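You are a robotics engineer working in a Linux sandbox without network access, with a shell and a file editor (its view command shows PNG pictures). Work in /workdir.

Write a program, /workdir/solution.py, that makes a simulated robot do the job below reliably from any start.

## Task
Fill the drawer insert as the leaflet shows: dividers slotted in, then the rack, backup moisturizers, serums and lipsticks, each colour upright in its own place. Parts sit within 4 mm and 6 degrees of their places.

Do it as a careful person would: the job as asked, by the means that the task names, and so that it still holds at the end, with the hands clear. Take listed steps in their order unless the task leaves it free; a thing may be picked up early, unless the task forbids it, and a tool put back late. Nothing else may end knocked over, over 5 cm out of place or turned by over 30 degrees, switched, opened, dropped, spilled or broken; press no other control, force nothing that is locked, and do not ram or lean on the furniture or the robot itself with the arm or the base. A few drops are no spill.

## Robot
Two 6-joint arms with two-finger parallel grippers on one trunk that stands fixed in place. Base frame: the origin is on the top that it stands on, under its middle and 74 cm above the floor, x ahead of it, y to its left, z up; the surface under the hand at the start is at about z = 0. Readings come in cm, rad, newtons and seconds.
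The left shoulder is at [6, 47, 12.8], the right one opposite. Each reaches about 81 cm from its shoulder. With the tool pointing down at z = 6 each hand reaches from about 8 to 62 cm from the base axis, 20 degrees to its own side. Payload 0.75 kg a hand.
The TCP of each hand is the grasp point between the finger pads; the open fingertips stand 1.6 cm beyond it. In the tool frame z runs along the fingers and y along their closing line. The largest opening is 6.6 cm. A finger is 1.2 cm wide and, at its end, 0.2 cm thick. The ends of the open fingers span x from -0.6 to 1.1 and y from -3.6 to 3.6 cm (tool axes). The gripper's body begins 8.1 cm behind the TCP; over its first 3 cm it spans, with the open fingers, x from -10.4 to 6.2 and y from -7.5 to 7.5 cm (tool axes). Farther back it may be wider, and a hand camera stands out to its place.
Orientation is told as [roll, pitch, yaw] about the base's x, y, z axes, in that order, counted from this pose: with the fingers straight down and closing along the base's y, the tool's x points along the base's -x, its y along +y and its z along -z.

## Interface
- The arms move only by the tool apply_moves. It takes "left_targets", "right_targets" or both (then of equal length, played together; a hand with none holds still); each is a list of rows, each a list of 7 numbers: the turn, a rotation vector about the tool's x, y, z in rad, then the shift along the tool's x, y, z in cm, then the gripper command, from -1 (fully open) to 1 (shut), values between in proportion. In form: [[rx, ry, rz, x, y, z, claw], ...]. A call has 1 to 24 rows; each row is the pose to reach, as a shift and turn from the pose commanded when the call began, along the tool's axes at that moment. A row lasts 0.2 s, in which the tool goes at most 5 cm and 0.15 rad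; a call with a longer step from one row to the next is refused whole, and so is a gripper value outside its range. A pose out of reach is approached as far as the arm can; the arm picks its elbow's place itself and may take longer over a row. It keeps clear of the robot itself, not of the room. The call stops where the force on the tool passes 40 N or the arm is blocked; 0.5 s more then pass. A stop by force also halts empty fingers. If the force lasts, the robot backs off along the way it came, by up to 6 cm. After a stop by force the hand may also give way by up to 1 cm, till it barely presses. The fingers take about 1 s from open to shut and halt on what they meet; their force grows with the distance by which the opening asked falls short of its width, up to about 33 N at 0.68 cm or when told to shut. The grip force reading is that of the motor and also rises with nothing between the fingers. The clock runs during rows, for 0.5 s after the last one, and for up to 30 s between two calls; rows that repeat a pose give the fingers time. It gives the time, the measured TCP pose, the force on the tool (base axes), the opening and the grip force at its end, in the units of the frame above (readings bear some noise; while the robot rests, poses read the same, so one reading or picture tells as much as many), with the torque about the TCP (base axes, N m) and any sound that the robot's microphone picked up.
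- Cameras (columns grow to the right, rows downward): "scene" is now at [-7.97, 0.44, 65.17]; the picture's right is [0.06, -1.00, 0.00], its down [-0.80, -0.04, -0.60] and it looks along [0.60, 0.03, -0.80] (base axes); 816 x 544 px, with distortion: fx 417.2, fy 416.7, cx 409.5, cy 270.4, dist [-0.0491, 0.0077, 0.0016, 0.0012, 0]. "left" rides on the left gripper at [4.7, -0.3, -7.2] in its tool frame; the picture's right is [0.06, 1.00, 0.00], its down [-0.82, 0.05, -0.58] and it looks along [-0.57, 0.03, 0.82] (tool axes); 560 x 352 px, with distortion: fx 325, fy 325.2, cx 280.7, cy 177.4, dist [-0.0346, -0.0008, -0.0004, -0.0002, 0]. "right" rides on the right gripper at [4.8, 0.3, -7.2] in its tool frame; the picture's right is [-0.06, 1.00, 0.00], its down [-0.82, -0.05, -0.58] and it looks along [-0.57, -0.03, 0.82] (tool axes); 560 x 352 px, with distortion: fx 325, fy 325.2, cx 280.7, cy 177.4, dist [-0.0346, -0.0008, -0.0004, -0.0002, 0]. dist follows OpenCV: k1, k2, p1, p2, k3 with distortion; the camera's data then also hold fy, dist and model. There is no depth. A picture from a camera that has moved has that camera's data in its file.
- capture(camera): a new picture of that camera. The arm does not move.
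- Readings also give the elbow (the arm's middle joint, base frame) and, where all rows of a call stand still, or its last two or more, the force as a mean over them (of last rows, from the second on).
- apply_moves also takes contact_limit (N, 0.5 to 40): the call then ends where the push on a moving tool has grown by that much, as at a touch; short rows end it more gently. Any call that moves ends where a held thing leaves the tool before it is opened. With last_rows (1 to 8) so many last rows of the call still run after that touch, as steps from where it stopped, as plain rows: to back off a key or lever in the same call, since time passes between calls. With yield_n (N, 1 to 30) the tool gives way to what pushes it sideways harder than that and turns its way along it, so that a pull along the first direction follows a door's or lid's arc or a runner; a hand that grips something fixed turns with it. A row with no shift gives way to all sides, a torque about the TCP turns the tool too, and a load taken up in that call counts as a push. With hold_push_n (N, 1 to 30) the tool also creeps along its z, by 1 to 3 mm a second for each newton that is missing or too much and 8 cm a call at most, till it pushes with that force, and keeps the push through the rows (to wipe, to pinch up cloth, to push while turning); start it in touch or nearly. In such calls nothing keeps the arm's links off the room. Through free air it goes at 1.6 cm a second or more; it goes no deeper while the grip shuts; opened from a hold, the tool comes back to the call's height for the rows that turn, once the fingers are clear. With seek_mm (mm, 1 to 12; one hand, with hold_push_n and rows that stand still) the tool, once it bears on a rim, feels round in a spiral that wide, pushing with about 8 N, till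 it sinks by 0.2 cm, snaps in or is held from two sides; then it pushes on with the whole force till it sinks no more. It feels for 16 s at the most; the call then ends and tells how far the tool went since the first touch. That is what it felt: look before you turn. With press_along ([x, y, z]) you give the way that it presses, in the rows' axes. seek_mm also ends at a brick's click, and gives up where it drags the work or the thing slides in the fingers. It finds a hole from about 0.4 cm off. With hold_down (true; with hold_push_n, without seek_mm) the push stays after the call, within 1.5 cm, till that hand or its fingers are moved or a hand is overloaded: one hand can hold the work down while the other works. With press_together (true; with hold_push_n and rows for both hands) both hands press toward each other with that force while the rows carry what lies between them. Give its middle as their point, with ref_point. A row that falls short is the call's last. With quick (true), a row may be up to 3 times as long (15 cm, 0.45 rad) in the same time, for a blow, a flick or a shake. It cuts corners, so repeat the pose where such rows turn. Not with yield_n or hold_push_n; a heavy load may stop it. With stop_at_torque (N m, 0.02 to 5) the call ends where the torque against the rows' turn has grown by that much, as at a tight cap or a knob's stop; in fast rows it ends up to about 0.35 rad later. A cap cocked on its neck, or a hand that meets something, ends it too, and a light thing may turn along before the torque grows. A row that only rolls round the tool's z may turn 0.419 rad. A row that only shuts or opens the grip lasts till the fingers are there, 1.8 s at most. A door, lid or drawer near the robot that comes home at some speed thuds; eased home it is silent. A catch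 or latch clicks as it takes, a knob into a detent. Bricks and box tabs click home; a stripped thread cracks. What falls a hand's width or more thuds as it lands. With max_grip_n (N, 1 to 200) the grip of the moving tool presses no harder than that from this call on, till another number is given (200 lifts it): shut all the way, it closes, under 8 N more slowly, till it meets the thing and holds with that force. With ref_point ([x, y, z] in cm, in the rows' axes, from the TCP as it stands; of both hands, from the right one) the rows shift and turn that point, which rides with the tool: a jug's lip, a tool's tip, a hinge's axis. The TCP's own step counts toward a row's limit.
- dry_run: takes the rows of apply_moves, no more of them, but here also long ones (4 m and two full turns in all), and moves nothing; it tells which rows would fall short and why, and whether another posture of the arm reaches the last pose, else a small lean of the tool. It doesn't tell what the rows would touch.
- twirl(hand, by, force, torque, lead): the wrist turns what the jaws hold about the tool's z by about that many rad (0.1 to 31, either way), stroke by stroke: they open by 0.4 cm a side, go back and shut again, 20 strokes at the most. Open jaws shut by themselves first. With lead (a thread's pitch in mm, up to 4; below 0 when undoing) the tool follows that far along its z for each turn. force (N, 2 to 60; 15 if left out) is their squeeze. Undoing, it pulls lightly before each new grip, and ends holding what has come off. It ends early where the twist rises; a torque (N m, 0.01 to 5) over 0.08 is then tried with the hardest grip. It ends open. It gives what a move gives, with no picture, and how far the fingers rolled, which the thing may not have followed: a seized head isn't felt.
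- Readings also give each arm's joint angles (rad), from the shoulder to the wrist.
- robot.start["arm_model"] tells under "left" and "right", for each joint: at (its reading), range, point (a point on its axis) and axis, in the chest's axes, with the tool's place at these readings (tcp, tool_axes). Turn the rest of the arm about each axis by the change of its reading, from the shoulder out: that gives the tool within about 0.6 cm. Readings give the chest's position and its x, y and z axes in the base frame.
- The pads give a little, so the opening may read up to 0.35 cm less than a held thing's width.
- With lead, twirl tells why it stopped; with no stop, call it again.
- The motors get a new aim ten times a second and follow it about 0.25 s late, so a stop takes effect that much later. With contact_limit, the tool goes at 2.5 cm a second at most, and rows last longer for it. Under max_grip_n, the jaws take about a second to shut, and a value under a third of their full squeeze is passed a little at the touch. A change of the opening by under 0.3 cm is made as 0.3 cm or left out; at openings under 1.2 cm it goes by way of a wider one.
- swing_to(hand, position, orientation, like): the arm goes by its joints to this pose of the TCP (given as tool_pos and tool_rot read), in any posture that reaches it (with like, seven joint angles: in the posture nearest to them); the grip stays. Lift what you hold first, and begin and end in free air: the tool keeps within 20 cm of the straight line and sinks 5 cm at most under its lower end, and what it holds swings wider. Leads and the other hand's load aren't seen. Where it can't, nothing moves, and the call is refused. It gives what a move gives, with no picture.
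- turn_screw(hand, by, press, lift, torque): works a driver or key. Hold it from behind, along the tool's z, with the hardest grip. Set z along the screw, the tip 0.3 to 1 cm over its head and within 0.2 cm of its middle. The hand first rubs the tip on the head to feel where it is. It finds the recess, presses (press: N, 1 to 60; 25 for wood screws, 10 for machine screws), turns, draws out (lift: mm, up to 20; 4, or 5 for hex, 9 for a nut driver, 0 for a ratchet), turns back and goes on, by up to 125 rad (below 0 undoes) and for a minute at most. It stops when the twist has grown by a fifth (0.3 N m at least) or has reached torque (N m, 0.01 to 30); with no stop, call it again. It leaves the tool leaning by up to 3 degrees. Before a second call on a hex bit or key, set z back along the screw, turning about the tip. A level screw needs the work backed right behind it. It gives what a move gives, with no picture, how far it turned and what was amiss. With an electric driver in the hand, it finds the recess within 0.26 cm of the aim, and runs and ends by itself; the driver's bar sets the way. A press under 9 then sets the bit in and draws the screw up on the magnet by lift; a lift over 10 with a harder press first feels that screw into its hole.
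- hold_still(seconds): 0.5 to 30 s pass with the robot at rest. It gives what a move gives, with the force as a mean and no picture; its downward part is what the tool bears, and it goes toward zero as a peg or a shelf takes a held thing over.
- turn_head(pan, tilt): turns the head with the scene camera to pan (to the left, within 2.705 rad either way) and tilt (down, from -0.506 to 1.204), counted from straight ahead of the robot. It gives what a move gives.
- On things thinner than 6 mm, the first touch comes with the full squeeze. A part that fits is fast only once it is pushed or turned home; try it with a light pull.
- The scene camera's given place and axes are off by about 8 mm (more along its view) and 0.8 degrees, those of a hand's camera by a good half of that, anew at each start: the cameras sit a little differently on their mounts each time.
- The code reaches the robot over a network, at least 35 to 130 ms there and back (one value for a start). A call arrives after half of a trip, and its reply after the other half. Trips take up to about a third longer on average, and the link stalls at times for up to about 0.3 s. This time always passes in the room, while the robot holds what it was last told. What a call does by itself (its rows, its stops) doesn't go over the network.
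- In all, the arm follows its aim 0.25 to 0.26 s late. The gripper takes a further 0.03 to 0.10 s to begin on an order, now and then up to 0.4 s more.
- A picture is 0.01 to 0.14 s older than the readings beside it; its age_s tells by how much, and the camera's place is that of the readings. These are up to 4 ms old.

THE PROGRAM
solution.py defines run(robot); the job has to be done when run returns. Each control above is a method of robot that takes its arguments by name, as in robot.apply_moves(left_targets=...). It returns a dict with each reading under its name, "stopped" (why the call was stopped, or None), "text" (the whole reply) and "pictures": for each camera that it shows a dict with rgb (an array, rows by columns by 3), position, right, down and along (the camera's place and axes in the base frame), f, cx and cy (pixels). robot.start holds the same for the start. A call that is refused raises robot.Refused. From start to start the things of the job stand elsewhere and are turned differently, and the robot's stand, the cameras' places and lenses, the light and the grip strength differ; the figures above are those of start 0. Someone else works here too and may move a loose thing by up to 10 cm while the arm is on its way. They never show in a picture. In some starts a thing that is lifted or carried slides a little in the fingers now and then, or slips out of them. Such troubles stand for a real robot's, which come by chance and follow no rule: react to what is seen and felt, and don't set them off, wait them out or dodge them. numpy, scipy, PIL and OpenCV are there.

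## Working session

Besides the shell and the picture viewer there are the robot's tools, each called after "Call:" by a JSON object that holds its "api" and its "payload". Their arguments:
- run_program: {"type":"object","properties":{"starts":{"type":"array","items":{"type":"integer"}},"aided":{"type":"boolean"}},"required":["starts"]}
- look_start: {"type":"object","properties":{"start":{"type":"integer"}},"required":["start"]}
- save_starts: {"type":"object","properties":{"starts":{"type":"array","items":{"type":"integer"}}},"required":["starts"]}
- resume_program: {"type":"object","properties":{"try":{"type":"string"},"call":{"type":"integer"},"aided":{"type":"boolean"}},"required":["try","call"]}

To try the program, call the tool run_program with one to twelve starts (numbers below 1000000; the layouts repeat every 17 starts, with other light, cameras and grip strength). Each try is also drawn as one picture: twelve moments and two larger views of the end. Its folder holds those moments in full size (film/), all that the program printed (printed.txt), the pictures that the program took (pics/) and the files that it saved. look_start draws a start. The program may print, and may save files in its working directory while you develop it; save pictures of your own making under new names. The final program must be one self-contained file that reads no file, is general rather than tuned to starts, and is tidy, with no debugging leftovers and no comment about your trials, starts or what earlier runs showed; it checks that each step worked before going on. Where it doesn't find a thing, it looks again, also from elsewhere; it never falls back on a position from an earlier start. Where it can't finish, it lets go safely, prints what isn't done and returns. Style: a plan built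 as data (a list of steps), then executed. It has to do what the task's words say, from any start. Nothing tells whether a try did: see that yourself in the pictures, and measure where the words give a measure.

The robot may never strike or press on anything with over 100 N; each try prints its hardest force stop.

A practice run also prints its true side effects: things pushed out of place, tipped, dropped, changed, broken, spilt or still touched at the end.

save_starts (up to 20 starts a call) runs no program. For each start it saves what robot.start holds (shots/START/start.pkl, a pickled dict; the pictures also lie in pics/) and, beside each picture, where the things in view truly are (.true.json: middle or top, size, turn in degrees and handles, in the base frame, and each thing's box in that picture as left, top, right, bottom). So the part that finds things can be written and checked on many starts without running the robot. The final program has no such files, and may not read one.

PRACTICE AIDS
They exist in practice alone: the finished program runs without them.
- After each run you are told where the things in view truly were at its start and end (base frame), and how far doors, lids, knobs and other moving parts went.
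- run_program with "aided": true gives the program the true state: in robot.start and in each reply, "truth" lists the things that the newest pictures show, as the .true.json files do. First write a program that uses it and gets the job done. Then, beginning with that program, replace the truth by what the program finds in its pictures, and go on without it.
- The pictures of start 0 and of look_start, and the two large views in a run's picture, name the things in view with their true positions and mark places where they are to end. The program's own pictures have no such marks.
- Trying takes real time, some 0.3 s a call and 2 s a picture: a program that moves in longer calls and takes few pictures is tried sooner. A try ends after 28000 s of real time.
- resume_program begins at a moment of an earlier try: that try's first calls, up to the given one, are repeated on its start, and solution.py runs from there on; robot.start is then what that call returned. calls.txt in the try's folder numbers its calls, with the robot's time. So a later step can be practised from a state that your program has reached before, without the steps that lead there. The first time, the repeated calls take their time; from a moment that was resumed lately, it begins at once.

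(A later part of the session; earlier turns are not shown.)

```bash
cd /workdir && cat src/l_b_skills.py src/m_plan.py
```

```text
# ----------------------------------------------------------------------------
# Picking up and setting down
# ----------------------------------------------------------------------------

HOVER, BRINK = 5.0, 2.4
SWINGS = ((0.0, -0.25, 0.25), (-0.5, 0.5, -0.75, 0.75, -1.0, 1.0))


def stray(points, T, goal):
    """How far points of a thing are from where they are at the goal: across at most, and each in height."""
    miss = apply(T, points) - apply(goal, points)
    return np.linalg.norm(miss[:, :2], axis=1).max(), miss[:, 2]


def settle(arm, tool, points, bound, learns=(0.8, 0.5, 0.4, 0.3, 0.3)):
    """Brings the tool to a pose, again and again until these points of it are within a bound. Tells if it had to move."""
    for count, learn in enumerate(learns):
        across, heights = stray(points, arm.tool.T, tool)
        note('SETTLE', across, np.abs(heights).max(), (1000 * arm.sag).round())  #DBG
        if across < bound * (1 + 0.1 * count) and np.abs(heights).max() < 0.15 + bound:
            break
        arm.approach(tool, learn)
    return count > 0


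def check_before_grasp(world, arm, thing, doubt):
    """Raises Trouble unless the thing, and all else, is about where it is believed to be."""
    views = world.look(arm.side, 'scene')
    guesses = [(thing.T, doubt), (thing.T, spread((0.5, 0.5, 0.1), min(0.1, 0.5 / thing.shape.radius)))]
    thing.doubted = world.weigh(views, thing, nearby(world, thing), guesses) < 1.2 * LEAST_SUPPORT
    report(world, 'hover', thing)  #DBG
    world.review(views[1:])
    if thing.doubted or world.in_doubt():
        raise Trouble('not in sight where it was: ' + ', '.join(t.name for t in world.known() if t.doubted))


def grips(arm):
    """Whether the fingers are as far apart as the thing is wide."""
    return max(0.15, arm.grip.width - 0.45) < arm.gap < arm.grip.width + 0.15


def close_in(world, arm, thing, grasp):
    """Takes the open hand to a thing that is right before it, and shuts it."""
    tips = TIP[None, :3, 3]
    arm.set_gap(arm.grip.opening)
    settle(arm, withdrawn(thing.T @ grasp, BRINK), tips, 0.15)
    check_before_grasp(world, arm, thing, 0.1 * STIRRED)
    settle(arm, withdrawn(thing.T @ grasp, BRINK), tips, 0.2)
    arm.follow(arm.line(thing.T @ grasp, 0.6))
    note('REACHED', offset(arm.tool.T, thing.T @ grasp))  #DBG
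    arm.set_gap(0.0)
    note('GRIPPED', thing.name, arm.gap, offset(arm.tool.T, thing.T @ grasp))  #DBG
    if not grips(arm):
        thing.doubted = True
        arm.set_gap(arm.grip.opening)
        arm.lift(LIFT)
        raise Trouble(f'the fingers missed the {thing.name}')


def pick(world, move, thing):
    arm, tool = move.arm, move.start @ move.grasp
    arm.grip, q = move.grip, arm.solve(tool)
    thing.put(move.start)
    rise = max(HOVER, TALLEST - apply(tool, TIP[:3, 3])[2])
    try:
        travel(world, arm, raised(arm, q, rise), [raised(arm, q, HOVER), q + RUN_UP, q])
        check_before_grasp(world, arm, thing, STIRRED)
        if Planner(world, thing).crowding(thing.T @ move.grasp) == np.inf:
            raise Trouble(f'there is no room to grasp the {thing.name} so')
        close_in(world, arm, thing, move.grasp)
    except OutOfReach:
        world.barred.append((arm, tool))
        raise
    take_hold(world, arm, thing, move.grasp)
    arm.lift(LIFT)
    watch_load(world, arm, world.look(arm.side, 'scene'), SLID)
    report(world, 'lifted', thing)  #DBG


def take_hold(world, arm, thing, grasp):
    """The fingers have drawn the thing into their middle and turned it square to them."""
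    thing.attach(arm.tool)
    arm.load = thing
    spot, closing = apply(inverse(thing.local), TIP[:3, 3]), grasp[:3, 1]
    spot -= closing * (closing @ (spot - thing.shape.middle))
    thing.loosen(spread((0.04, 0.3, 0.04), (0.05, 0.01, 0.05)))
    square = offset(pose(R=grasp[:3, :3].T), thing.local)
    J = np.zeros((3, len(world.beliefs.cov)))
    J[:, thing.slot] = lever(thing.local[:3, :3] @ spot)[[1, 3, 5]]
    world.beliefs.observe(J, np.array([-apply(thing.local, spot)[1], square[3], square[5]]), np.diag([0.04, 0.012, 0.008]) ** 2)


def slips(thing, swings):
    """Guesses of how a held thing may have slid down, and swung about the line between the fingers."""
    tool = thing.parent.T
    pivot = apply(tool, TIP[:3, 3])
    return [(pose(pivot - fall * UP, rot_exp(swing * tool[:3, 1])) @ shifted(thing.T, -pivot), 0.5 * SLIPPED)
            for fall, swing in product((0.4, 1.2), swings)]


def watch_load(world, arm, views, doubt):
    """Sees how a thing sits in the fingers by now. Raises Trouble if it is gone."""
    thing, others = arm.load, nearby(world, arm.load)
    if not grips(arm):
        raise Trouble(f'the {thing.name} is no longer in the fingers')
    world.weigh(views, thing, others, [(thing.T, doubt), (thing.T, SLIPPED)])
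    for swings in SWINGS:
        supports = [world.support([view], thing) for view in views if view.camera in world.arms]
        if any(len(each) >= 20 and each.mean() < 1.2 * LEAST_SUPPORT for each in supports):
            note('SLIPS', swings)  #DBG
            world.weigh(views, thing, others, [(thing.T, doubt)] + slips(thing, swings))


# Heights over the entry: where a thing is lined up, and how far it is pressed to find the mouth.
POISE, PRESS = 0.5, -0.7
# The aims of one try after another, along the thing and across it, counted towards the arm's shoulder.
SEARCH = np.array([(0.0, 0.0), (0.0, 0.04), (0.0, 0.12), (0.0, -0.1), (0.12, 0.04), (-0.12, 0.04)])
# How well a thing is lined up, how widely it is wriggled on its way in, and how far it keeps off its groove's end at first.
Fitting = namedtuple('Fitting', 'bound wriggle shy', defaults=(0.0, 0.0))
FITTINGS = {'long divider': Fitting(0.08, 0.1), 'short divider': Fitting(0.07, 0.15, 0.2), 'rack': Fitting(0.08, 0.1),
            'lipstick': Fitting(0.1, 0.08), 'jar': Fitting(0.12), 'serum': Fitting(0.12)}
# For one push to the seat after another: the aim along the thing, the share of the wriggle, and the height that will do.
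PUSHES = ((0.06, 0.6, 0.35), (-0.08, 1.0, 0.55), (0.16, 1.0, 0.8))


class Placing:
    """Sets the thing that an arm holds into a place."""

    def __init__(self, world, arm, place):
        self.world, self.arm, self.place, self.thing = world, arm, place, arm.load
        self.grip, self.fitting = arm.grip, FITTINGS[self.thing.kind] if place.entry else Fitting(0.4)

    def tool(self, height, aside=(0.0, 0.0)):
        """The tool's pose with the thing so high over the entry."""
        return self.place.at(self.place.entry + height) @ pose((*aside, 0.0)) @ inverse(self.thing.local)

    def views(self):
        return self.world.look(self.arm.side, self.world.other(self.arm).side, 'scene')

    def look(self, doubt, touched=False):
        """Returns how high the thing's corners are above their seat."""
        world, thing, base = self.world, self.thing, self.place.base
        if touched and self.place.entry:
            base.loosen(STIRRED)
        views = self.views()
        watch_load(world, self.arm, views, doubt)
        report(world, 'down' if touched else 'above', thing, base, self.place.seat)  #DBG
        if self.place.entry and world.support(views, base).mean() < 0.8 * LEAST_SUPPORT:
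            base.doubted = True
            raise Trouble(f'the {base.name} is not where it was')
        return stray(corners(thing), thing.T, self.place.at(0.0))[1]

    def check_room(self):
        """Raises Trouble if the thing sits so in the fingers that the hand can't set it in."""
        tools = [self.tool(POISE), self.tool(self.grip.drop - self.place.entry)]
        if not (all(reachable(self.world, self.arm, self.arm.solve(T), 0.02) for T in tools)
                and Obstacles(self.world).clearance(apply(tools[1], hand_skin(self.arm.gap))) > 0.08):
            raise Trouble(f'the {self.thing.name} has shifted too far in the fingers')

    def slide(self, tool, wriggle):
        self.arm.follow(self.arm.wriggle(tool, wriggle) if wriggle else self.arm.line(tool, 0.4))
        note('DOWN', offset(self.arm.tool.T, tool), self.arm.force)  #DBG
        return self.look(9 * SLID, True)

    def line_up(self, aside):
        self.check_room()
        points = apply(self.thing.local, corners(self.thing))
        if settle(self.arm, self.tool(POISE, aside), points, self.fitting.bound) and self.place.entry:
            self.look(0.3 * SLID)
            settle(self.arm, self.tool(POISE, aside), points, self.fitting.bound, (0.3,) * 5)

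    def enter(self, aside):
        """One try at getting it in. Tells whether it is down on its seat, or in a holder's shallow slot."""
        entry, drop, (_, wriggle, shy) = self.place.entry, self.grip.drop, self.fitting
        self.line_up(aside - (shy, 0.0))
        if entry:
            heights = self.slide(self.tool(PRESS, aside - (shy, 0.0)), wriggle)
            if self.place.base.kind in HOLDERS:
                return heights.mean() < entry - 0.2
            if heights.max() > entry - 0.35:
                return False
        for along, share, enough in PUSHES:
            if shy and entry:
                self.arm.follow(self.arm.line(self.tool(PRESS - 0.2, (along, 0.0)), 0.2))
            if self.slide(self.tool(drop - entry - 0.05), share * wriggle).max() < drop + enough:
                return True
        return False

    def carry(self):
        arm, above = self.arm, self.arm.solve(self.tool(1.6))
        corridor = [raised(arm, above, 3.0), above, arm.solve(self.tool(-self.place.entry))]
        travel(self.world, arm, above, corridor)
        if self.place.entry:
            Lookout(self.world, arm, self.tool(0.0), self.place.base).take_post(corridor, 0.5 * self.fitting.bound)
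        self.look(SLID)

    def let_go(self):
        world, arm, thing = self.world, self.arm, self.thing
        arm.set_gap(self.grip.opening)
        arm.load = None
        thing.attach(self.place.base)
        arm.lift(LIFT + 1.0)
        arm.set_gap(FULL_GAP)
        seated = pose(np.r_[thing.T[:2, 3], self.place.at(0.0)[2, 3]], self.place.at(0.0)[:3, :3])
        guesses = [(seated, spread((0.15, 0.15, 0.08), 0.01)), (thing.T, spread(0.3, min(0.08, 0.3 / thing.shape.radius)))]
        thing.doubted = world.weigh(self.views(), thing, nearby(world, thing), guesses) < LEAST_SUPPORT
        report(world, 'left', thing, self.place.base, self.place.seat)  #DBG
        if thing.doubted:
            raise Trouble(f'the {thing.name} did not stay as it was put')

    def run(self):
        try:
            self.carry()
        except OutOfReach:
            self.world.barred.append((self.arm, self.tool(-self.place.entry)))
            raise
        towards = np.sign(apply(inverse(self.place.at(0.0)), SHOULDERS[self.arm.side])[:2])
        for aside in SEARCH * towards:
            if self.enter(aside):
                return self.let_go()
            note('AGAIN')  #DBG
            self.check_room()
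            self.arm.follow(self.arm.line(self.tool(1.2), 0.8))
            self.look(4 * SLID, True)
        raise Trouble(f'the {self.thing.name} does not go in')


# Where a fallen thing is held for the other hand, rolled halfway up, and from how far that hand comes.
MEETINGS = [pose((x, 0.0, 17.0), rot_z(yaw + flip) @ rot_x(roll))
            for x, yaw, flip, roll in product((20.0, 28.0), (-0.5, 0.0, 0.5), (0.0, np.pi), (-np.pi / 4, np.pi / 4))]
STANDOFF = 11.0


def plan_meeting(world, giver, taker):
    """The thing's pose and the taker's grasp with which the hands keep apart, and the thing can be set down."""
    thing, planner = giver.load, Planner(world, giver.load, grip=GRIPS[giver.load.kind])
    hand, places = cKDTree(apply(inverse(thing.local), hand_skin(giver.grip.opening))), next(stops(world, thing, FEW_SPOTS))
    giving = [effort(world, giver, T @ inverse(thing.local), LIFT) for T in MEETINGS]
    choices = [(np.inf, None, None)]
    for k, grasp in enumerate(planner.grasps):
        room = hand.query(apply(grasp, planner.skin), distance_upper_bound=3.0)[0].min(initial=3.0)
        if room > 1.0:
            cost = (3.0 - room) ** 2 + min([np.inf] + [planner.hold(place.at(planner.grip.drop), (taker, k)).cost for place in places])
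            choices += [(cost + given + effort(world, taker, T @ grasp, STANDOFF), T, grasp) for given, T in zip(giving, MEETINGS)]
    cost, T, grasp = min(choices, key=lambda choice: choice[0])
    note('MEETING', cost, T is not None and (T[:3], grasp[:3]))  #DBG
    if cost == np.inf:
        raise Trouble(f'the {thing.name} can not be passed to the other hand')
    return T, grasp


def pass_over(world, giver):
    """Passes a thing that is held by its top and bottom to the other hand, which takes it from above its top."""
    thing, taker = giver.load, world.other(giver)
    T, grasp = plan_meeting(world, giver, taker)
    travel(world, giver, giver.solve(T @ inverse(thing.local)))
    travel(world, taker, taker.solve(withdrawn(thing.T @ grasp, STANDOFF)))
    taker.follow(taker.line(withdrawn(thing.T @ grasp, HOVER), 1.5))
    watch_load(world, giver, world.look(*world.arms, 'scene'), 4 * SLID)
    taker.grip = GRIPS[thing.kind]
    close_in(world, taker, thing, grasp)
    giver.set_gap(giver.grip.opening)
    giver.load = None
    take_hold(world, taker, thing, grasp)
    giver.lift(STANDOFF)
    giver.set_gap(FULL_GAP)
    watch_load(world, taker, world.look(*world.arms, 'scene'), 4 * SLID)
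    report(world, 'passed', thing)  #DBG


def transfer(world, thing, move):
    pick(world, move, thing)
    if move.place:
        Placing(world, move.arm, move.place).run()
    else:
        pass_over(world, move.arm)


SHOVE, SHOVE_START = 2.6, 2.0


def shove_insert(world, thing):
    """Draws the insert away from a thing, with the fingers against the inside of the opposite wall."""
    insert, planner = world.insert, Planner(world, thing)
    beside = apply(inverse(insert.T), thing.middle)[:2]
    axis = int(np.argmax(np.abs(beside) - OUTER))
    way, along = -np.sign(beside[axis]) * np.eye(3)[axis], np.eye(3)[1 - axis]
    push = unit(insert.T[:3, :3] @ way * [1, 1, 0])
    choices = []
    for arm, aside, lean in product(world.arms.values(), (0.0, 3.0, -3.0), LEANS):
        spot = apply(insert.T, way * (INNER[axis] - SHOVE_START) + aside * along + (FLOOR + 1.2) * UP)
        tool = outward(arm, spot, lean) @ pose(-TIP[:3, 3])
        end = shifted(tool, (SHOVE_START + SHOVE - 0.7) * push)
        choices.append((abs(aside) + planner.strain(arm, tool) + planner.strain(arm, end) + planner.crowding(tool), arm, tool, end))
    cost, arm, tool, end = min(choices, key=lambda choice: choice[0])
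    if cost == np.inf:
        raise Trouble('neither hand can move the insert')
    travel(world, arm, raised(arm, arm.solve(tool), HOVER), [arm.solve(tool), arm.solve(end)])
    arm.set_gap(0.0)
    arm.follow(arm.line(tool, 0.6))
    insert.doubted = True
    arm.follow(arm.line(end, 0.3))
    arm.follow(arm.line(shifted(end, -push), 0.5))
    insert.put(pose(np.r_[(insert.T[:3, 3] + SHOVE * push)[:2], MAT_HEIGHT], rot_z(heading(insert.T[:3, 0]))))
    insert.loosen(spread((0.4, 0.4, 0.05), (0.003, 0.003, 0.03)))
# ----------------------------------------------------------------------------
# Getting out of trouble
# ----------------------------------------------------------------------------


def back_off(world, arm):
    """Takes a hand straight up from the work, and notes if it has lost what it held."""
    if arm.load is not None and not grips(arm):
        arm.load.attach(None)
        arm.load.doubted, arm.load = True, None
    if moving_points(arm, arm.q)[:, 2].min() < TALLEST - 3.0:
        arm.follow([raised(arm, arm.q, LIFT * share) for share in eased(6)])
    if arm.load is None and arm.claw > -1.0:
        arm.set_gap(FULL_GAP)


def set_down(world, arm):
    """Puts what a hand holds into the place for a stop that suits its grasp best."""
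    planner = Planner(world, arm.load)
    for group in chain(stops(world, arm.load, FEW_SPOTS), last_resorts(world, arm.load)):
        move = cheapest(planner.move(None, place) for place in group)
        if move.arm:
            return Placing(world, arm, move.place).run()
    raise Trouble(f'there is no place to set the {arm.load.name} down')


def lower_and_open(world, arm):
    """Takes what a hand holds down to whatever is below it, and lets go."""
    obstacles, path = Obstacles(world), [arm.q]
    while len(path) < 100:
        points = moving_points(arm, path[-1])
        if obstacles.clearance(points) < 0.6 or np.min(points[:, 2] - world.ground(points[:, :2])) < 0.6:
            break
        path.append(raised(arm, path[-1], -0.5))
    arm.follow(path)
    arm.set_gap(arm.grip.opening)
    back_off(world, arm)


def recover(world):
    """Gets both hands clear and empty, and looks again for all that is in doubt."""
    for arm in world.arms.values():
        back_off(world, arm)
    if world.in_doubt():
        world.review(look_over(world))
        search(world, world.in_doubt())
    for arm in world.arms.values():
        if arm.load is not None:
            set_down(world, arm)


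def make_room(world, thing, place):
    """Takes away the neighbour that is most in the way of grasping a thing."""
    others = [t for t in world.resting([thing]) if norm(t.middle - thing.middle) < 16.0 and not t.placed and not KINDS[t.kind].turns]
    move = Planner(world, thing, others).first_move(place)
    if move.arm:
        hand = cKDTree(apply(move.start @ move.grasp, hand_skin(move.grip.opening)))
        for other in sorted(others, key=lambda t: hand.query(apply(t.T, t.shape.skin(0.6)))[0].min()):
            planner = Planner(world, other)
            for group in stops(world, other, FEW_SPOTS, thing.middle):
                away = cheapest(planner.move(other.T, stop) for stop in group)
                if away.arm:
                    return transfer(world, other, away)
    outside = np.any(np.abs(apply(inverse(world.insert.T), thing.middle)[:2]) > OUTER)
    if outside and Planner(world, thing, [world.insert]).first_move(place).arm:
        return shove_insert(world, thing)
    raise Trouble(f'neither hand can get at the {thing.name}')


# ----------------------------------------------------------------------------
# The job
# ----------------------------------------------------------------------------

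# A step puts one of the parts whose names begin with part into a place. Later steps can't do without a needed one.
Step = namedtuple('Step', 'part place needed')
MOVES_PER_STEP, PASSES = 12, 2
ALLOWED_SHIFT, ALLOWED_TURN = 0.4, np.radians(6)


def make_plan(world):
    plan = [Step('long divider', in_insert(world, x, 0.0, ACROSS), True) for x in LONG_ROWS]
    plan += [Step('short divider', in_insert(world, SHORT_ROW, y), True) for y in SHORT_GROOVES]
    plan += [Step('rack', in_insert(world, RACK_ROW, 0.0, ACROSS), True)]
    for colours, kind, row in ((JARS, 'jar', JAR_ROW), (SERUMS, 'serum', SERUM_ROW)):
        plan += [Step(f'{colour} {kind}', in_insert(world, row, y), False) for colour, y in zip(colours, CELLS)][::-1]
    return plan + [Step(f'{colour} lipstick', in_rack(world, 2 - k), False) for k, colour in enumerate(LIPSTICKS)]


def sits(thing, place, share=0.8):
    """Whether a thing is in a place, within this share of what the job allows."""
    seat = place.at(0.0)
    turn = min(norm(offset(T, seat)[3:]) for T in like_poses(thing, thing.T)) if KINDS[thing.kind].turns else angle_between(thing.T[:3, 2], seat[:3, 2])
    return norm(thing.middle - apply(seat, thing.shape.middle)) < share * ALLOWED_SHIFT and turn < share * ALLOWED_TURN


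def parts_for(world, step):
    return [thing for thing in world.things.values() if thing.name.startswith(step.part) and not thing.placed]


def is_done(world, step):
    """A part that is seen to sit in the step's place counts as placed, and from then on rides with its base."""
    for thing in parts_for(world, step):
        if thing in world.resting() and not thing.doubted and sits(thing, step.place):
            thing.placed = step.place
            thing.attach(step.place.base)
            thing.put(min(like_poses(thing, thing.T), key=lambda T: norm(offset(T, step.place.at(0.0)))))
    return any(thing.placed is step.place for thing in world.things.values())


def advance(world, step):
    """Makes the next move for a step."""
    parts = parts_for(world, step)
    if not any(thing.found for thing in parts):
        search(world, parts)
    moves = [(Planner(world, thing).first_move(step.place), thing) for thing in parts if thing.found]
    if not moves:
        raise Trouble(f'no {step.part} is to be seen')
    move, thing = min(moves, key=lambda pair: pair[0].cost)
    if move.arm:
        transfer(world, thing, move)
    else:
        make_room(world, thing, step.place)


def do_step(world, step):
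    """Tells whether the step got done."""
    for _ in range(MOVES_PER_STEP):
        if is_done(world, step):
            break
        checkpoint(world, step.part)  #DBG
        try:
            recover(world)
            if not is_done(world, step):
                advance(world, step)
        except Trouble as trouble:
            print(f'{step.part}: {trouble}')
            note('TROUBLE', trouble)  #DBG
    return is_done(world, step)


def inspect(world):
    """Looks at the rack and the goods once more, and takes those that no longer sit in their places off the list."""
    views = [view for arm in free_arms(world) for view in look_from(world, arm, world.insert.middle, INSPECTION_VIEW)]
    placed = [thing for thing in world.things.values() if thing.placed]
    world.insert.loosen(4 * STIRRED)
    world.fit(views, [world.insert, *placed])
    for thing in placed:
        if not thing.kind.endswith('divider') and len(world.support(views, thing)) >= 20:
            guesses = [(thing.T, 0.1 * STIRRED), (thing.T, spread((0.3, 0.3, 0.1), min(0.05, 0.3 / thing.shape.radius)))]
            support = world.weigh(views, thing, [world.insert], guesses)
            report(world, 'inspect %.2f' % support, thing, thing.placed.base, thing.placed.seat)  #DBG
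            if support < 0.7 * LEAST_SUPPORT or not sits(thing, thing.placed, 1.0):
                thing.placed, thing.doubted = None, True


def leave(world):
    """Gets both hands empty and clear of the work, as far as that can be done."""
    for arm, action in product(world.arms.values(), (back_off, set_down, back_off, lower_and_open, rest)):
        if arm.load is not None or action in (back_off, rest):
            try:
                action(world, arm)
            except Trouble as trouble:
                print(trouble)


def carry_out(world, plan):
    for _ in range(PASSES):
        world.barred = []
        if not all(do_step(world, step) or not step.needed for step in plan):
            return
        inspect(world)
        if all(is_done(world, step) for step in plan):
            return


def run(robot):
    world = World(robot)
    plan = make_plan(world)
    try:
        survey(world)
        carry_out(world, plan)
    except Trouble as trouble:
        print(trouble)
    checkpoint(world, 'end')  #DBG
    leave(world)
    left = [step.part for step in plan if not is_done(world, step)]
    print('Not done: ' + ', '.join(left) if left else 'The insert is filled.')
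```

```bash
cd /workdir && cat src/e_finding.py; cat dev/debug.py dev/x_all.py dev/x_one.py dev/r.py dev/rerun.py dev/build.py
```

```text
# ----------------------------------------------------------------------------
# Finding things by their colours and shapes
# ----------------------------------------------------------------------------

GROUNDS = (MATERIAL['table'], MATERIAL['mat'])
DEEPEST_SHADE = 0.8


class Evidence:
    """How much more the pixels of a view look like a material than like what is known to be there."""

    STEP, MOST = 2, 2.5

    def __init__(self, view, scene):
        self.view, self.eye = view, view.T[:3, 3]
        tone = tones(view.smooth[::self.STEP, ::self.STEP])
        self.grid = tone.shape[:2]
        self.rays = view.rays(np.indices(self.grid)[::-1].reshape(2, -1).T * self.STEP)
        self.depth, self.material, _, _ = cast(scene, self.eye, self.rays)
        self.glaring = view.smooth[::self.STEP, ::self.STEP, :2].min(2).ravel() > GLARE
        self.tone = self._relit(tone.reshape(-1, 3))
        self.likeness = self._likeness(self.tone)
        self.best, self._gains = self.likeness.max(0), {}
        self.grounds = GROUNDS if MATERIAL['mat'] in self.material else GROUNDS[:1]
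        self._explain()

    def _relit(self, tone):
        """Takes out the colour cast, the uneven light and the shadows, as the table and the mat show them."""
        ground = np.isin(self.material, GROUNDS + (MATERIAL['wood'],))
        miss = tone - TONES[self.material]
        some = miss[ground][::max(1, ground.sum() // 400)] if ground.any() else miss[:1]
        crowd = np.exp(-0.5 * np.sum(((some[:, None] - some) / [0.4, 0.04, 0.03]) ** 2, 2))
        light = np.average(some, 0, crowd[np.argmax(crowd.sum(1))])
        miss -= light
        bare = ground * np.exp(-0.5 * np.sum((miss / TONE_SPREADS[self.material])[:, 1:] ** 2, 1))
        level = np.zeros(len(tone))
        for size, brighter, darker in ((31, 0.3, 0.45), (9, 0.12, 0.3)):
            rest = miss[:, 0] - level
            weight = bare * np.exp(-0.5 * (rest / np.where(rest > 0, brighter, darker)) ** 2)
            total, count = (cv2.blur(cv2.blur(np.float32(x).reshape(self.grid), (size, size)), (size, size)).ravel()
                            for x in (weight * rest, weight))
            level += total / (count + 0.05)
        return np.float32(tone - light - np.outer(level, [1, 0, 0]))

    @staticmethod
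    def _likeness(tone):
        """The log density of each pixel's tones for each material."""
        shade = np.outer(~np.isin(np.arange(len(TONES)), GROUNDS), [0.4 * SIDE_SHADE, 0, 0])
        centre, scale = TONES - shade, np.hypot(TONE_SPREADS, shade)
        terms = np.float32(np.c_[np.ones_like(centre), -2 * centre, centre ** 2] / np.tile(scale, 3) ** 2)
        miss = terms @ np.c_[tone ** 2, tone, np.ones_like(tone)].T
        density = (1 + miss / 12) ** -7.5 / np.float32(np.prod(scale, 1))[:, None]
        return np.log(density + 0.3 * density[MATERIAL['unknown']] + 0.3)

    def _explain(self):
        self.known = np.full(len(self.rays), -np.inf, np.float32)
        for material in np.unique(self.material):
            size = 9 if material in (MATERIAL['robot'], MATERIAL['unknown']) else 3
            near = cv2.dilate(np.uint8(self.material == material).reshape(self.grid), np.ones((size, size))).ravel() > 0
            like = self.likeness[list(self.grounds) if material in GROUNDS else [material]].max(0)
            if material not in GROUNDS:
                like = np.where((like > self.best - self.MOST) | (material == MATERIAL['unknown']), self.best, like)
            np.maximum(self.known, like, out=self.known, where=near)
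        np.copyto(self.known, self.best, where=self.glaring & (self.material == MATERIAL['table']))
        self._gains = {}

    def add(self, placed):
        depth, material, _, _ = cast([placed], self.eye, self.rays)
        closer = depth < self.depth
        self.depth[closer], self.material[closer] = depth[closer], material[closer]
        self._explain()

    def gain(self, material):
        """Little is lost where it may be in the shade or bear a white label; nothing is gained where another fits better."""
        if material not in self._gains:
            like, miss = self.likeness[material], self.tone - TONES[material]
            shade = np.clip(-miss[:, 0], 0, DEEPEST_SHADE)
            miss += np.outer(shade, [1, 0.4 * TONES[material, 1], 0.4 * TONES[material, 2]])
            least = np.clip(0.5 * (3 - np.sum((miss / TONE_SPREADS[material]) ** 2, 1)), -self.MOST, -0.1)
            least[self.likeness[MATERIAL['rubber']] > self.best - 1.0] = -0.1
            self._gains[material] = np.float32(np.clip(like - self.known, least, np.maximum(like - self.best + self.MOST, 0)))
        return self._gains[material]

    def _gain_at(self, materials, at):
        gain = np.zeros(at.shape, np.float32)
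        for material in np.unique(materials):
            gain[..., materials == material] = self.gain(material)[at[..., materials == material]]
        return gain

    def rough(self, points, materials):
        """The mean gain at the points of each of many guesses."""
        pixels, depth = self.view.project(points)
        column, row = np.moveaxis(np.clip(np.rint(pixels / self.STEP), 0, np.array(self.grid[::-1]) - 1).astype(int), -1, 0)
        at = row * self.grid[1] + column
        seen = self.view.shows(pixels, depth, 0) & (np.linalg.norm(points - self.eye, axis=-1) < self.depth[at] + 1.0)
        return np.mean(self._gain_at(materials, at) * seen, 1)

    def exact(self, placed):
        """The gain over the part of a shape that is in sight, and that part's area (cm2)."""
        depth, material, _, _ = cast([placed], self.eye, self.rays)
        at = np.flatnonzero(depth < self.depth + 0.3)
        area = (depth[at] * self.STEP / self.view.focal[0]) ** 2 * (self.rays[at] @ self.view.T[:3, 2]) ** 3
        return np.array([area @ self._gain_at(material[at], at), area.sum()])

    def dismiss(self, material, placed):
        """Takes away what speaks for a material around a shape that was not borne out."""
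        covered = np.uint8(cast([placed], self.eye, self.rays)[0] < self.depth + 1.0).reshape(self.grid)
        gain = self.gain(material)
        np.minimum(gain, 0.0, out=gain, where=cv2.dilate(covered, np.ones((7, 7))).ravel() > 0)


class Search:
    """The poses at which a shape at rest explains the most. Guesses are rows of x, y and yaw."""

    def __init__(self, shape, kind, evidences, ground, random):
        self.shape, self.kind, self.evidences, self.ground, self.random = shape, kind, evidences, ground, random
        self.points, self.materials = shape.filling(int(np.clip(50 * shape.radius, 300, 2000)), random)
        self.main = np.bincount(self.materials).argmax()
        self.dismiss([])

    def dismiss(self, poses):
        """Searches anew, leaving out what these poses explain."""
        for evidence, T in product(self.evidences, poses):
            evidence.dismiss(self.main, Placed(self.shape, T))
        self.poses = sorted((T for stance in self.kind.stances for T in self._best(stance)), key=lambda T: -self.score(T)[0])

    def score(self, T):
        return sum(e.exact(Placed(self.shape, T)) for e in self.evidences)

    def _spread(self, stance, guesses, points):
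        """Where points of the shape lie for each guess."""
        local = (points - self.shape.middle) @ stance.R.T
        c, s = np.cos(guesses[:, 2:]), np.sin(guesses[:, 2:])
        level = self.ground(guesses[:, :2])[:, None] + stance.lift + (stance.R @ self.shape.middle)[2]
        return np.stack([guesses[:, :1] + c * local[..., 0] - s * local[..., 1],
                         guesses[:, 1:2] + s * local[..., 0] + c * local[..., 1], level + local[..., 2]], -1)

    def _seeds(self, stance, evidence, count):
        """Guesses that put some point of the shape on a pixel of its main colour; small patches get their share."""
        gain = np.maximum(cv2.blur(evidence.gain(self.main).reshape(evidence.grid), (3, 2)), 0)
        weight = (gain ** 2 / (cv2.blur(gain, (21, 21)) + 0.3)).ravel() * np.isin(evidence.material, GROUNDS + (MATERIAL['wood'],)) + 1e-9
        rays = evidence.rays[self.random.choice(len(weight), count, p=weight / weight.sum())]
        points = self.random.choice(self.points[self.materials == self.main], count)[:, None]
        guesses = np.c_[np.zeros((count, 2)), self.random.uniform(-np.pi, np.pi, count)]
        for _ in range(2):
            at = self._spread(stance, guesses, points)[:, 0]
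            reach = (at[:, 2:] - evidence.eye[2]) / np.minimum(rays[:, 2:], -0.05)
            guesses[:, :2] += (evidence.eye + reach * rays - at)[:, :2]
        return guesses

    def _merits(self, points):
        inside = np.all((points[..., :2] > WORK_AREA[0]) & (points[..., :2] < WORK_AREA[1]), (1, 2))
        return np.where(inside, sum(e.rough(points, self.materials[:points.shape[1]]) for e in self.evidences), -np.inf)

    def _rough(self, stance, guesses, count):
        return self._merits(self._spread(stance, guesses, self.points[:count]))

    def _distinct(self, stance, guesses, merits, count, apart):
        chosen, turns = [], self.kind.turns if stance is UPRIGHT else 1
        for _ in range(count):
            best = int(np.argmax(merits))
            if chosen and merits[best] == -np.inf:
                break
            chosen.append(guesses[best])
            gap = guesses - guesses[best]
            merits = np.where((np.hypot(gap[:, 0], gap[:, 1]) < apart) & (np.abs(wrap(gap[:, 2] * turns)) < 0.6), -np.inf, merits)
        return np.array(chosen)

    def _improved(self, stance, guesses, share, count):
        """Tries random steps along the shape's own axes, and keeps the best for each guess."""
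        extent = np.abs(stance.R @ (self.shape.high - self.shape.low))[:2]
        steps = self.random.normal(size=(len(guesses), 24, 3)) * share * np.r_[extent + 3, (extent.min() + 3) / self.shape.radius]
        steps *= np.eye(4, 3, dtype=bool)[np.arange(24) % 4] | (np.arange(24)[:, None] % 4 == 3)
        steps *= 0.15 ** self.random.random((len(guesses), 24, 1))
        steps[:, 0] = 0
        c, s = np.cos(guesses[:, 2:]), np.sin(guesses[:, 2:])
        along, across, turn = np.moveaxis(steps, -1, 0)
        tries = guesses[:, None] + np.stack([c * along - s * across, s * along + c * across, turn], -1)
        merits = self._rough(stance, tries.reshape(-1, 3), count).reshape(len(guesses), -1)
        return tries[np.arange(len(guesses)), merits.argmax(1)], merits.max(1)

    def _polished(self, T):
        """Moves a pose step by step to where its true outline explains the most."""
        merit = self.score(T)[0]
        for _ in range(4):
            around = [shifted(T, (x, y, 0.0)) for x, y in product((-0.5, 0.0, 0.5), repeat=2) if x or y]
            merits = [self.score(other)[0] for other in around]
            if max(merits) <= merit:
                break
            T, merit = around[int(np.argmax(merits))], max(merits)
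        return T

    def askew(self, T):
        """A pose near this one that explains more, for a shape that may lean on other things."""
        local, size = self.points[:300] - self.shape.middle, self.shape.radius
        turns = np.clip(size / np.maximum(np.abs(local).max(0)[[1, 2, 0]], np.abs(local).max(0)[[2, 0, 1]]), 0, 3) * 2.5 / size
        middles, Rs = np.tile(apply(T, self.shape.middle), (4, 1)), np.tile(T[:3, :3], (4, 1, 1))
        for share in np.geomspace(1.0, 0.08, 12):
            steps = self.random.normal(size=(len(Rs), 40, 6)) * share * np.r_[1.5, 1.5, 1.5, turns]
            steps[:, 0] = 0
            middles = (middles[:, None] + steps[..., :3]).reshape(-1, 3)
            Rs = np.repeat(Rs, 40, 0) @ Rotation.from_rotvec(steps[..., 3:].reshape(-1, 3)).as_matrix()
            points = middles[:, None] + local @ Rs.transpose(0, 2, 1)
            sunk = np.maximum(self.ground(points[..., :2].reshape(-1, 2)).reshape(len(Rs), -1) - points[..., 2], 0).max(1)
            best = np.argsort(sunk - self._merits(points))[:4]
            middles, Rs = middles[best], Rs[best]
        return pose(middles[0], Rs[0]) @ pose(-self.shape.middle)

    def twins(self, T):
        """Poses that are easily taken for this one: turned end for end, or moved on by one hole."""
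        if MATERIAL['hole'] in self.materials and T[2, 2] > 0.5:
            return [T @ pose((s * HOLE_PITCH, 0, 0)) for s in (1, -1)]
        if T[2, 2] < 0.5:
            pivot = pose(apply(T, (0, 0, self.points[self.materials == self.main, 2].max() / 2)))
            return [pivot @ pose(R=rot_z(np.pi)) @ inverse(pivot) @ T]
        return [T @ pose(R=rot_z(np.pi))] if self.kind.turns == 1 else []

    def _best(self, stance):
        few, apart = len(self.points) // 5, min(0.5 * self.shape.radius, 2.5)
        guesses = np.concatenate([self._seeds(stance, e, 2400 // len(self.evidences)) for e in self.evidences])
        merits = self._rough(stance, guesses, few)
        for kept, count, shares in ((16, few, (0.5, 0.5, 0.4, 0.3, 0.2)), (4, len(self.points), (0.3, 0.3, 0.2, 0.2, 0.1, 0.1))):
            guesses = self._distinct(stance, guesses, merits, kept, apart)
            for share in shares:
                guesses, merits = self._improved(stance, guesses, share, count)
        guesses = self._distinct(stance, guesses, merits, 3, 0.6 * apart)
        origins = self._spread(stance, guesses, np.zeros((1, 3)))[:, 0]
        poses = [pose(p, rot_z(yaw) @ stance.R) for p, yaw in zip(origins, guesses[:, 2])]
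        return poses if self.kind.turns else [self._polished(T) for T in poses]
import pickle as _pickle, time as _time
_LOG=[None];_REC=[None];_RESUME=[]
def note(*a):
    if _LOG[0] is None: _LOG[0]=open('notes.txt','w')
    with np.printoptions(precision=3,suppress=True,linewidth=250):
        print(f'[{_REC[0].n}]',*[round(float(x),3) if isinstance(x,float) else x for x in a if not(isinstance(x,str) and '_tool_pos' in x)],file=_LOG[0],flush=True)
_TRUE_NAMES={'insert':'drawer insert','jar':'backup moisturizer','serum':'face serum','rack':'lipstick rack'}
def true_of(thing):
    c=[t for t in _REC[0].truth if t['name']==_TRUE_NAMES.get(thing.kind,thing.kind)]
    t=min(c,key=lambda t:norm(t['centre']-thing.middle),default=None)
    return t if t and norm(t['centre']-thing.middle)<2.5 else None
def report(world,label,thing,base=None,seat=None):
    out=[]
    if base is not None:
        d=offset(inverse(base.T)@thing.T,seat);out+=['off seat',d[:3].round(2),np.degrees(d[3:]).round(1),'sd',np.sqrt(np.diag(world.beliefs.doubt(thing,base)))[:3].round(2)]
    t,i=true_of(thing),true_of(world.insert)
    if t and i:
        out+=['belief-truth',(thing.middle-world.insert.middle-np.array(t['centre'])+i['centre']).round(2),'true',t['centre'],t['yaw'],t['tilt'],'insert',i['centre'],i['yaw']]
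    note('REPORT',label,thing.name,*out)
def snapshot(world):
    F=world.beliefs.frames;ix=lambda f:None if f is None else F.index(f)
    return dict(cov=world.beliefs.cov.copy(),frames=[(ix(f.parent),f.local) for f in F],shots=[ix(f) for f in world.shots],
        things={n:{k:v for k,v in vars(t).items() if k not in('beliefs','parent','shape','local','slot','placed')} for n,t in world.things.items()},
        arms={s:(a.q,a.sag,a.aim,a.claw,a.gap,ix(a.load),None) for s,a in world.arms.items()},room=world.room,unexplored=world.unexplored,random=_pickle.dumps(world.random))
def revive(world,s):
    F=world.beliefs.frames;fr=lambda i:None if i is None else F[i]
    world.beliefs.cov=s['cov'].copy()
    for f,(p,l) in zip(F,s['frames']): f.parent,f.local=fr(p),l
    world.shots=[F[i] for i in s['shots']]
    for n,v in s['things'].items(): vars(world.things[n]).update(v,placed=None)
    for k,a in world.arms.items(): a.joints.q,a.sag,a.aim,a.claw,a.gap,l,_=s['arms'][k];a.load=fr(l)
    world.room,world.unexplored,world.random=s['room'],s['unexplored'],_pickle.loads(s['random'])
def checkpoint(world,label):
    note('CHECKPOINT',label,'cpu',_time.process_time())
    if _REC[0].f: _pickle.dump(snapshot(world),open(f'ck_{_REC[0].n}.pkl','wb'))
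class Recorder:
    def __init__(s,robot):
        s.r=robot;s.Refused=robot.Refused;s.start=robot.start;s.f=open('replies.pkl','wb');s.n=0;s.truth=[]
        if not _RESUME: s.keep('start',{},robot.start)
        else:
            for c in _RESUME[1]: _pickle.dump(c,s.f)
            s.n=len(_RESUME[1])-1;s.start=dict(_RESUME[1][0][2])
            s.start['pictures']={c:dict(p,rgb=np.zeros((544,816,3) if c=='scene' else (352,560,3),np.uint8)) for c,p in s.start['pictures'].items()}
    def keep(s,name,kw,reply):
        r=dict(reply);r['pictures']={c:{k:v for k,v in p.items() if k!='rgb'} for c,p in (reply.get('pictures') or {}).items()}
        if r.get('truth') and 'scene' in r['pictures']: s.truth=r['truth']['things'] if isinstance(r['truth'],dict) else r['truth']
        _pickle.dump((name,kw,r),s.f);s.f.flush()
    def __getattr__(s,name):
        def call(**kw):
            s.n+=1
            try: reply=getattr(s.r,name)(**kw)
            except s.Refused as e:
                s.keep(name,kw,dict(refused=str(e)));raise
            s.keep(name,kw,reply);return reply
        return call
_run=run
def run(robot):
    _REC[0]=Recorder(robot)
    _run(_REC[0])
_survey=survey
def survey(world):
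    if _RESUME: revive(world,_RESUME[0])
    else: _survey(world);print('missing',[t.name for t in world.things.values() if not t.found])
_carry_out=carry_out
def carry_out(world,plan):
    for step in plan: is_done(world,step)
    _carry_out(world,plan)
def carry_out(world, plan):
    step=next(s for s in plan if not is_done(world,s))
    try: advance(world,step)
    except Trouble as t: print(t)
def leave(world): pass
"""r.py RUN N [experiment]: builds a solution.py that goes on from checkpoint N of that try"""
import sys,subprocess,base64,pickle,zlib
run,n=sys.argv[1],int(sys.argv[2])
subprocess.run(['python3','/workdir/dev/build.py',*sys.argv[3:],'/workdir/dev/x_all.py'])
blob=base64.b64encode(zlib.compress(open(f'/workdir/runs/{run}/ck_{n}.pkl','rb').read())).decode()
calls=[]
with open(f'/workdir/runs/{run}/replies.pkl','rb') as f:
    while len(calls)<=n: calls.append(pickle.load(f))
open('/workdir/solution.py','a').write(f'''
import base64 as _b,zlib as _z
_RESUME[:]=[_pickle.loads(_z.decompress(_b.b64decode({blob!r}))),_pickle.loads(_z.decompress(_b.b64decode({base64.b64encode(zlib.compress(pickle.dumps(calls))).decode()!r})))]
''')
"""rerun(run, n) -> world as at checkpoint n, with a robot that replays the try from there"""
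exec(open('/workdir/dev/lib.py').read())
run=None;exec(open('/workdir/dev/debug.py').read())
QUIET=[False]
def note(*a):
    if not QUIET[0] and a[0] not in('move','PIC'):
        print(f'[{_REC[0].n}]',*[round(float(x),3) if isinstance(x,float) else x for x in a if not(isinstance(x,str) and '_tool_pos' in x)])
class End(BaseException): pass
class Player:
    class Refused(Exception): pass
    def __init__(s,run,n,until=10**6): s.t=Try(run);s.n=n;s.start=s.t.reply(0);s.f=None;s.truth=[];s.until=until
    def __getattr__(s,name):
        def call(**kw):
            s.n+=1
            if s.n>=len(s.t.calls) or s.n>s.until: raise End('end')
            nm,k,_=s.t.calls[s.n]
            if nm!=name or k.get('camera')!=kw.get('camera') or set(k)!=set(kw): raise End(f'call {s.n} was {nm} {list(k)}, now {name} {list(kw)}')
            r=s.t.reply(s.n)
            if r.get('truth') and 'scene' in r['pictures']: s.truth=r['truth']['things'] if isinstance(r['truth'],dict) else r['truth']
            return r
        return call
def rerun(run,n=0,until=10**6):
    _REC[0]=p=Player(run,n,until);W=World(p)
    if n: revive(W,pickle.load(open(f'/workdir/runs/{run}/ck_{n}.pkl','rb')))
    return W
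"""build.py [final | experiment.py]"""
import glob,sys,ast
s=''.join(open(f).read().rstrip('\n')+'\n\n\n' for f in sorted(glob.glob('/workdir/src/*.py'))).rstrip('\n')+'\n'
if sys.argv[1:]==['final']: s=''.join(l for l in s.splitlines(True) if not l.rstrip().endswith('#DBG'))
else: s+=''.join('\n'+open(f).read() for f in sys.argv[1:])+'\n'+open('/workdir/dev/debug.py').read()
ast.parse(s);open('/workdir/solution.py','w').write(s);print(len(s.splitlines()),'lines')
```

```bash
cd /workdir && cp -r src bak/src_015_untested && cat dev/lib.py && cat dev/t44.py dev/t45.py dev/t40.py dev/t30.py && ls runs && df -h /workdir | tail -1
```

```text
import glob,os,pickle,sys,time,json
sys.path.insert(0,'/workdir/dev')
for _f in sorted(glob.glob('/workdir/src/*.py')): exec(compile(open(_f).read(),_f,'exec'))
np.set_printoptions(precision=3,suppress=True,linewidth=170)
def draw(view,edges,scale=2,flip=None,crop=None,gamma=1):
    im=np.ascontiguousarray((255*(np.clip(view.rgb[...,::-1],0,255)/255)**gamma).astype(np.uint8))
    im=cv2.resize(im,None,fx=scale,fy=scale,interpolation=cv2.INTER_CUBIC)
    for e in edges:
        if e.view is not view: continue
        px=view.project(apply(e.thing.T,e.points))[0]; s=e.support() if hasattr(e,'weight') else np.ones(len(px))
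        for p,k in zip(px,s):
            cv2.circle(im,tuple(int(v) for v in np.round(((p+.5)*scale-.5)*16)),10 if scale<3 else 18,(0,255,0) if k>.4 else (0,0,255),-1,cv2.LINE_AA,4)
    if crop is not None: im=im[int(crop[1]*scale):int(crop[3]*scale),int(crop[0]*scale):int(crop[2]*scale)]
    if view.size[0]<600 if flip is None else flip: im=im[::-1,::-1]
    return np.ascontiguousarray(im)
def render(view,scene,scale=1,alpha=.5,flip=None,gamma=1):
    """picture with the outlines of the rendered models"""
    W,H=(view.size*scale).astype(int);px=(np.stack(np.meshgrid(np.arange(W),np.arange(H)),-1).reshape(-1,2)+.5)/scale-.5
    r=[cast(scene,view.T[:3,3],view.rays(c)) for c in np.array_split(px,max(1,len(px)//30000))]
    d,m,n,o=[np.concatenate(x) for x in zip(*r)];lab=(o*64+m).reshape(H,W);n=n.reshape(H,W,3)
    ed=np.zeros((H,W),bool)
    ed[1:]|=(lab[1:]!=lab[:-1])|(np.sum(n[1:]*n[:-1],2)<.6);ed[:,1:]|=(lab[:,1:]!=lab[:,:-1])|(np.sum(n[:,1:]*n[:,:-1],2)<.6)
    im=draw(view,[],scale,False,None,gamma)[:H,:W];im[ed]=im[ed]*(1-alpha)+np.array([0,255,0])*alpha
    if view.size[0]<600 if flip is None else flip: im=im[::-1,::-1]
    return np.ascontiguousarray(im)
def tile(ims,cols,out):
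    ims=list(ims);H=max(i.shape[0] for i in ims);W=max(i.shape[1] for i in ims)
    ims=[np.pad(i,((0,H-i.shape[0]),(0,W-i.shape[1]),(0,0))) for i in ims]
    while len(ims)%cols: ims.append(ims[0]*0)
    cv2.imwrite(out,np.vstack([np.hstack(ims[i:i+cols]) for i in range(0,len(ims),cols)]))
def bundle(P,sig,build,items,iters=8,widths=(3,2.5,2,1.5,1.2,1,.8,.8),step=4):
    """Fits shape parameters. build(P)->{key:Shape}; items: (beliefs, [(view,thing)], scene()); things carry .key"""
    P0=dict(P);keys=[k for k in P if sig.get(k,.3)>0];n=len(keys)
    Ls=[]
    for B,_,_ in items:
        w,V=np.linalg.eigh(B.cov);Ls.append([V[:,w>1e-10]*np.sqrt(w[w>1e-10]),np.zeros((w>1e-10).sum())])
    for it in range(iters):
        w=widths[min(it,len(widths)-1)]
        S=build(P); D=[build({**P,k:P[k]+1e-5}) for k in keys]
        A=np.diag([1/sig.get(k,.3)**2 for k in keys]);b=A@np.array([P0[k]-P[k] for k in keys]);back=[];sup=[]
        for (B,pairs,scene),Lu in zip(items,Ls):
            L,u=Lu;H=np.eye(len(u));g=-u.copy();C=np.zeros((len(u),n))
            for f in B.frames:
                if getattr(f,'key',None) in S: f.shape=S[f.key]
            for v,th in pairs:
                e=Edges(v,th,scene(v),step)
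                if len(e)<5: continue
                e.search(int(3*w+2)); miss=e.misses();Jt,Jc=e.slopes(); J=(Jt@th.jacobian()+Jc@v.frame.jacobian())@L
                Jp=np.zeros((len(e),n))
                if getattr(th,'key',None) in S:
                  eye=apply(inverse(th.T),v.T[:3,3]);base=th.shape.outline(eye)[0]
                  for k,Sk in enumerate(D):
                    o=Sk[th.key].outline(eye)[0]
                    if len(o)==len(base): Jp[:,k]=np.sum(((o-base)[e.index]/1e-5)@th.T[:3,:3].T*Jt[:,:3],1)
                  sup.append(e.support().mean())
                Jp[np.abs(Jp)>1e3]=0
                p=e.weight*np.exp(-.5*(miss/w)**2);p/=p.sum(1,keepdims=True)+OUTLIER
                W=p.sum(1)[:,None];r=(p*miss).sum(1)
                H+=(J*W).T@J;g+=J.T@r;C+=(J*W).T@Jp;A+=(Jp*W).T@Jp;b+=Jp.T@r
            Hi=np.linalg.inv(H);A-=C.T@Hi@C;b-=C.T@Hi@g;back.append((B,Lu,Hi,g,C))
        d=np.linalg.solve(A,b)*1.2
        for k,x in zip(keys,d): P[k]+=x
        for B,Lu,Hi,g,C in back: du=Hi@(g-C@d);Lu[1]+=du;B.correct(Lu[0]@du)
    S=build(P)
    for B,_,_ in items:
        for f in B.frames:
            if getattr(f,'key',None) in S: f.shape=S[f.key]
    print('support',round(np.mean(sup),3),{k:round(float(P[k]),3) for k in keys})
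    return P
def note(*a): pass
class Try:
    """the recorded calls of a try; reply(n) has its pictures loaded"""
    def __init__(s,run):
        s.dir=glob.glob(f'/workdir/runs/{run}/')[0];s.calls=[]
        with open(s.dir+'replies.pkl','rb') as f:
            try:
                while 1: s.calls.append(pickle.load(f))
            except (EOFError,pickle.UnpicklingError): pass
        files=sorted(glob.glob(s.dir+'pics/*.png'),key=lambda f:int(os.path.basename(f).split('_')[0]));s.files={}
        for c in('left','right','scene'):
            mine=[f for f in files if f.endswith(c+'.png')];want=[n for n,k in enumerate(s.calls) if c in k[2].get('pictures',{})]
            s.files.update({(n,c):f for n,f in zip(want,mine)})
    def reply(s,n):
        r=dict(s.calls[n][2])
        r['pictures']={c:dict(p,rgb=cv2.imread(s.files[n,c])[...,::-1].copy() if (n,c) in s.files else np.zeros((544,816,3) if c=='scene' else (352,560,3),np.uint8)) for c,p in r.get('pictures',{}).items()}
        return r
    def pics(s):
        return [(int(w[0][1:-1]),w[2],w[3]) for w in map(str.split,open(s.dir+'notes.txt')) if w[1]=='PIC']
exec(open('/workdir/dev/rerun.py').read())
import re
def cands(run,n,name):
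    W=rerun(run,n);th=W.things[name];P=Planner(W,th);out=[]
    print(run,name,th.middle,'axis',th.T[:3,2],'wall',W.wall,[ (t.name,t.middle.round(1)) for t in W.resting([th]) if norm(t.middle-th.middle)<15])
    for arm,k in P.keys:
        G=P.grasps[k]
        for like in like_poses(th,th.T):
            tool=like@G;s=P.strain(arm,tool)
            if s<np.inf:
                c=P.crowding(tool)
                if c<np.inf: out.append((s+c,arm.side,round(np.degrees(np.arctan2(G[0,2],-G[2,2]))),round(apply(G,TIP[:3,3])[2],1),round(np.degrees(angle_between(tool[:3,2],-UP))),arm.solve(tool)))
    for o in sorted(out,key=lambda o:o[0])[:12]: print('  %.1f'%o[0],*o[1:])
    return W,out
if __name__=='__main__':
    cands('019_start67',1108,'yellow serum');cands('019_start58',1525,'brown serum');cands('016_start66',686,'teal serum')
exec(open('/workdir/dev/rerun.py').read())
Arm.can_follow=lambda *a:True
W=rerun('019_start58',1525);th=W.things['brown serum'];P=Planner(W,th)
print([(t.name,t.middle.round(0)) for t in W.resting() if t.middle[0]<33])
goal=in_insert(W,SERUM_ROW,CELLS[0]);on=[(0,goal)]
for g in stops(W,th):
    for s in g:
        c=[round(c+P.move(s.at(0),p).cost,1) for c,p in on]
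        print(apply(s.at(0),th.shape.middle),s.at(0)[:3,2],'to',P.move(th.T,s).cost,'on',c)
    on+=[(P.move(s.at(0),goal).cost,s) for s in g]
exec(open('/workdir/dev/rerun.py').read())
W=rerun('016_start66',686)
Arm.can_follow=lambda *a:True
th=W.things['teal serum']
t=time.time();m=Planner(W,th).first_move(in_insert(W,SERUM_ROW,CELLS[3]));print(m.cost,time.time()-t,len(grasps(th)))
"""t30.py RUN..: offline plan check on recorded surveys (cached in /workdir/dev/cache)"""
exec(open('/workdir/dev/replay.py').read())
_n=note;run=None;exec(open('/workdir/dev/debug.py').read());note=_n
def checkpoint(*a): pass
def search(*a): pass
Arm.can_follow=lambda *a:True
def surveyed(run):
    W=offline(run);f=f'/workdir/dev/cache/{run}.pkl';os.makedirs('/workdir/dev/cache',exist_ok=True)
    if os.path.exists(f): revive(W,pickle.load(open(f,'rb')))
    else: survey(W);pickle.dump(snapshot(W),open(f,'wb'))
    return W
OUT=[]
def transfer(W,thing,m):
    step,out=OUT;lean=lambda T:round(np.degrees(np.arccos(-(T@m.grasp)[2,2])))
    out.append(('' if thing.name.startswith(step.part) else '<'+thing.name+'> ')+f'{m.arm.side[0]}{m.cost:.0f}:{lean(m.start)}/{lean(m.place.at(0))}');thing.put(m.place.at(0))
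_shove=shove_insert
def shove_insert(W,t): _shove(W,t);OUT[1].append('SHOVE');W.insert.doubted=False
def check(run):
  W=surveyed(run);print(run,'missing',[t.name for t in W.things.values() if not t.found],'doubted',[t.name for t in W.things.values() if t.doubted])
  for t in W.things.values(): t.doubted=False
  for step in make_plan(W):
    out=[];t=time.time()
    for k in range(6):
        try: OUT[:]=[step,out];advance(W,step)
        except Trouble:
            out.append('IMPOSSIBLE')
            for thing in parts_for(W,step)[:1]: thing.found=True;thing.put(step.place.at(0))
            is_done(W,step);break
        if is_done(W,step): break
    print(''.join(w[:2] for w in step.part.split()),*out,*(['(%.0fs)'%(time.time()-t)] if time.time()-t>8 else []),end=' | ')
  print()
if sys.argv[0].endswith('t30.py'):
  for run in sys.argv[1:]: check(run)
002_start11
003_start2
004_start1
004_start3
004_start5
005_start1
005_start2
005_start3
006_start1
006_start3
007_start0
007_start4
008_start0
008_start10
008_start11
008_start14
008_start15
008_start16
008_start4
008_start8
009_start18
009_start19
009_start20
009_start21
009_start22
009_start23
009_start24
009_start26
009_start29
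009_start30
009_start32
010_start1
010_start19
010_start2
011_start3
012_start0
012_start19
012_start20
012_start26
013_start0
013_start19
013_start20
013_start26
013_start5
014_start5
015_start34
015_start37
015_start39
015_start42
015_start45
015_start49
016_start51
016_start52
016_start59
016_start61
016_start62
016_start66
017_start51
017_start66
018_start66
019_start53
019_start54
019_start55
019_start56
019_start57
019_start58
019_start60
019_start63
019_start64
019_start65
019_start67
019_start83
020_start83
021_start83
/dev/vda        252G  2.5G   79G   3% /
```

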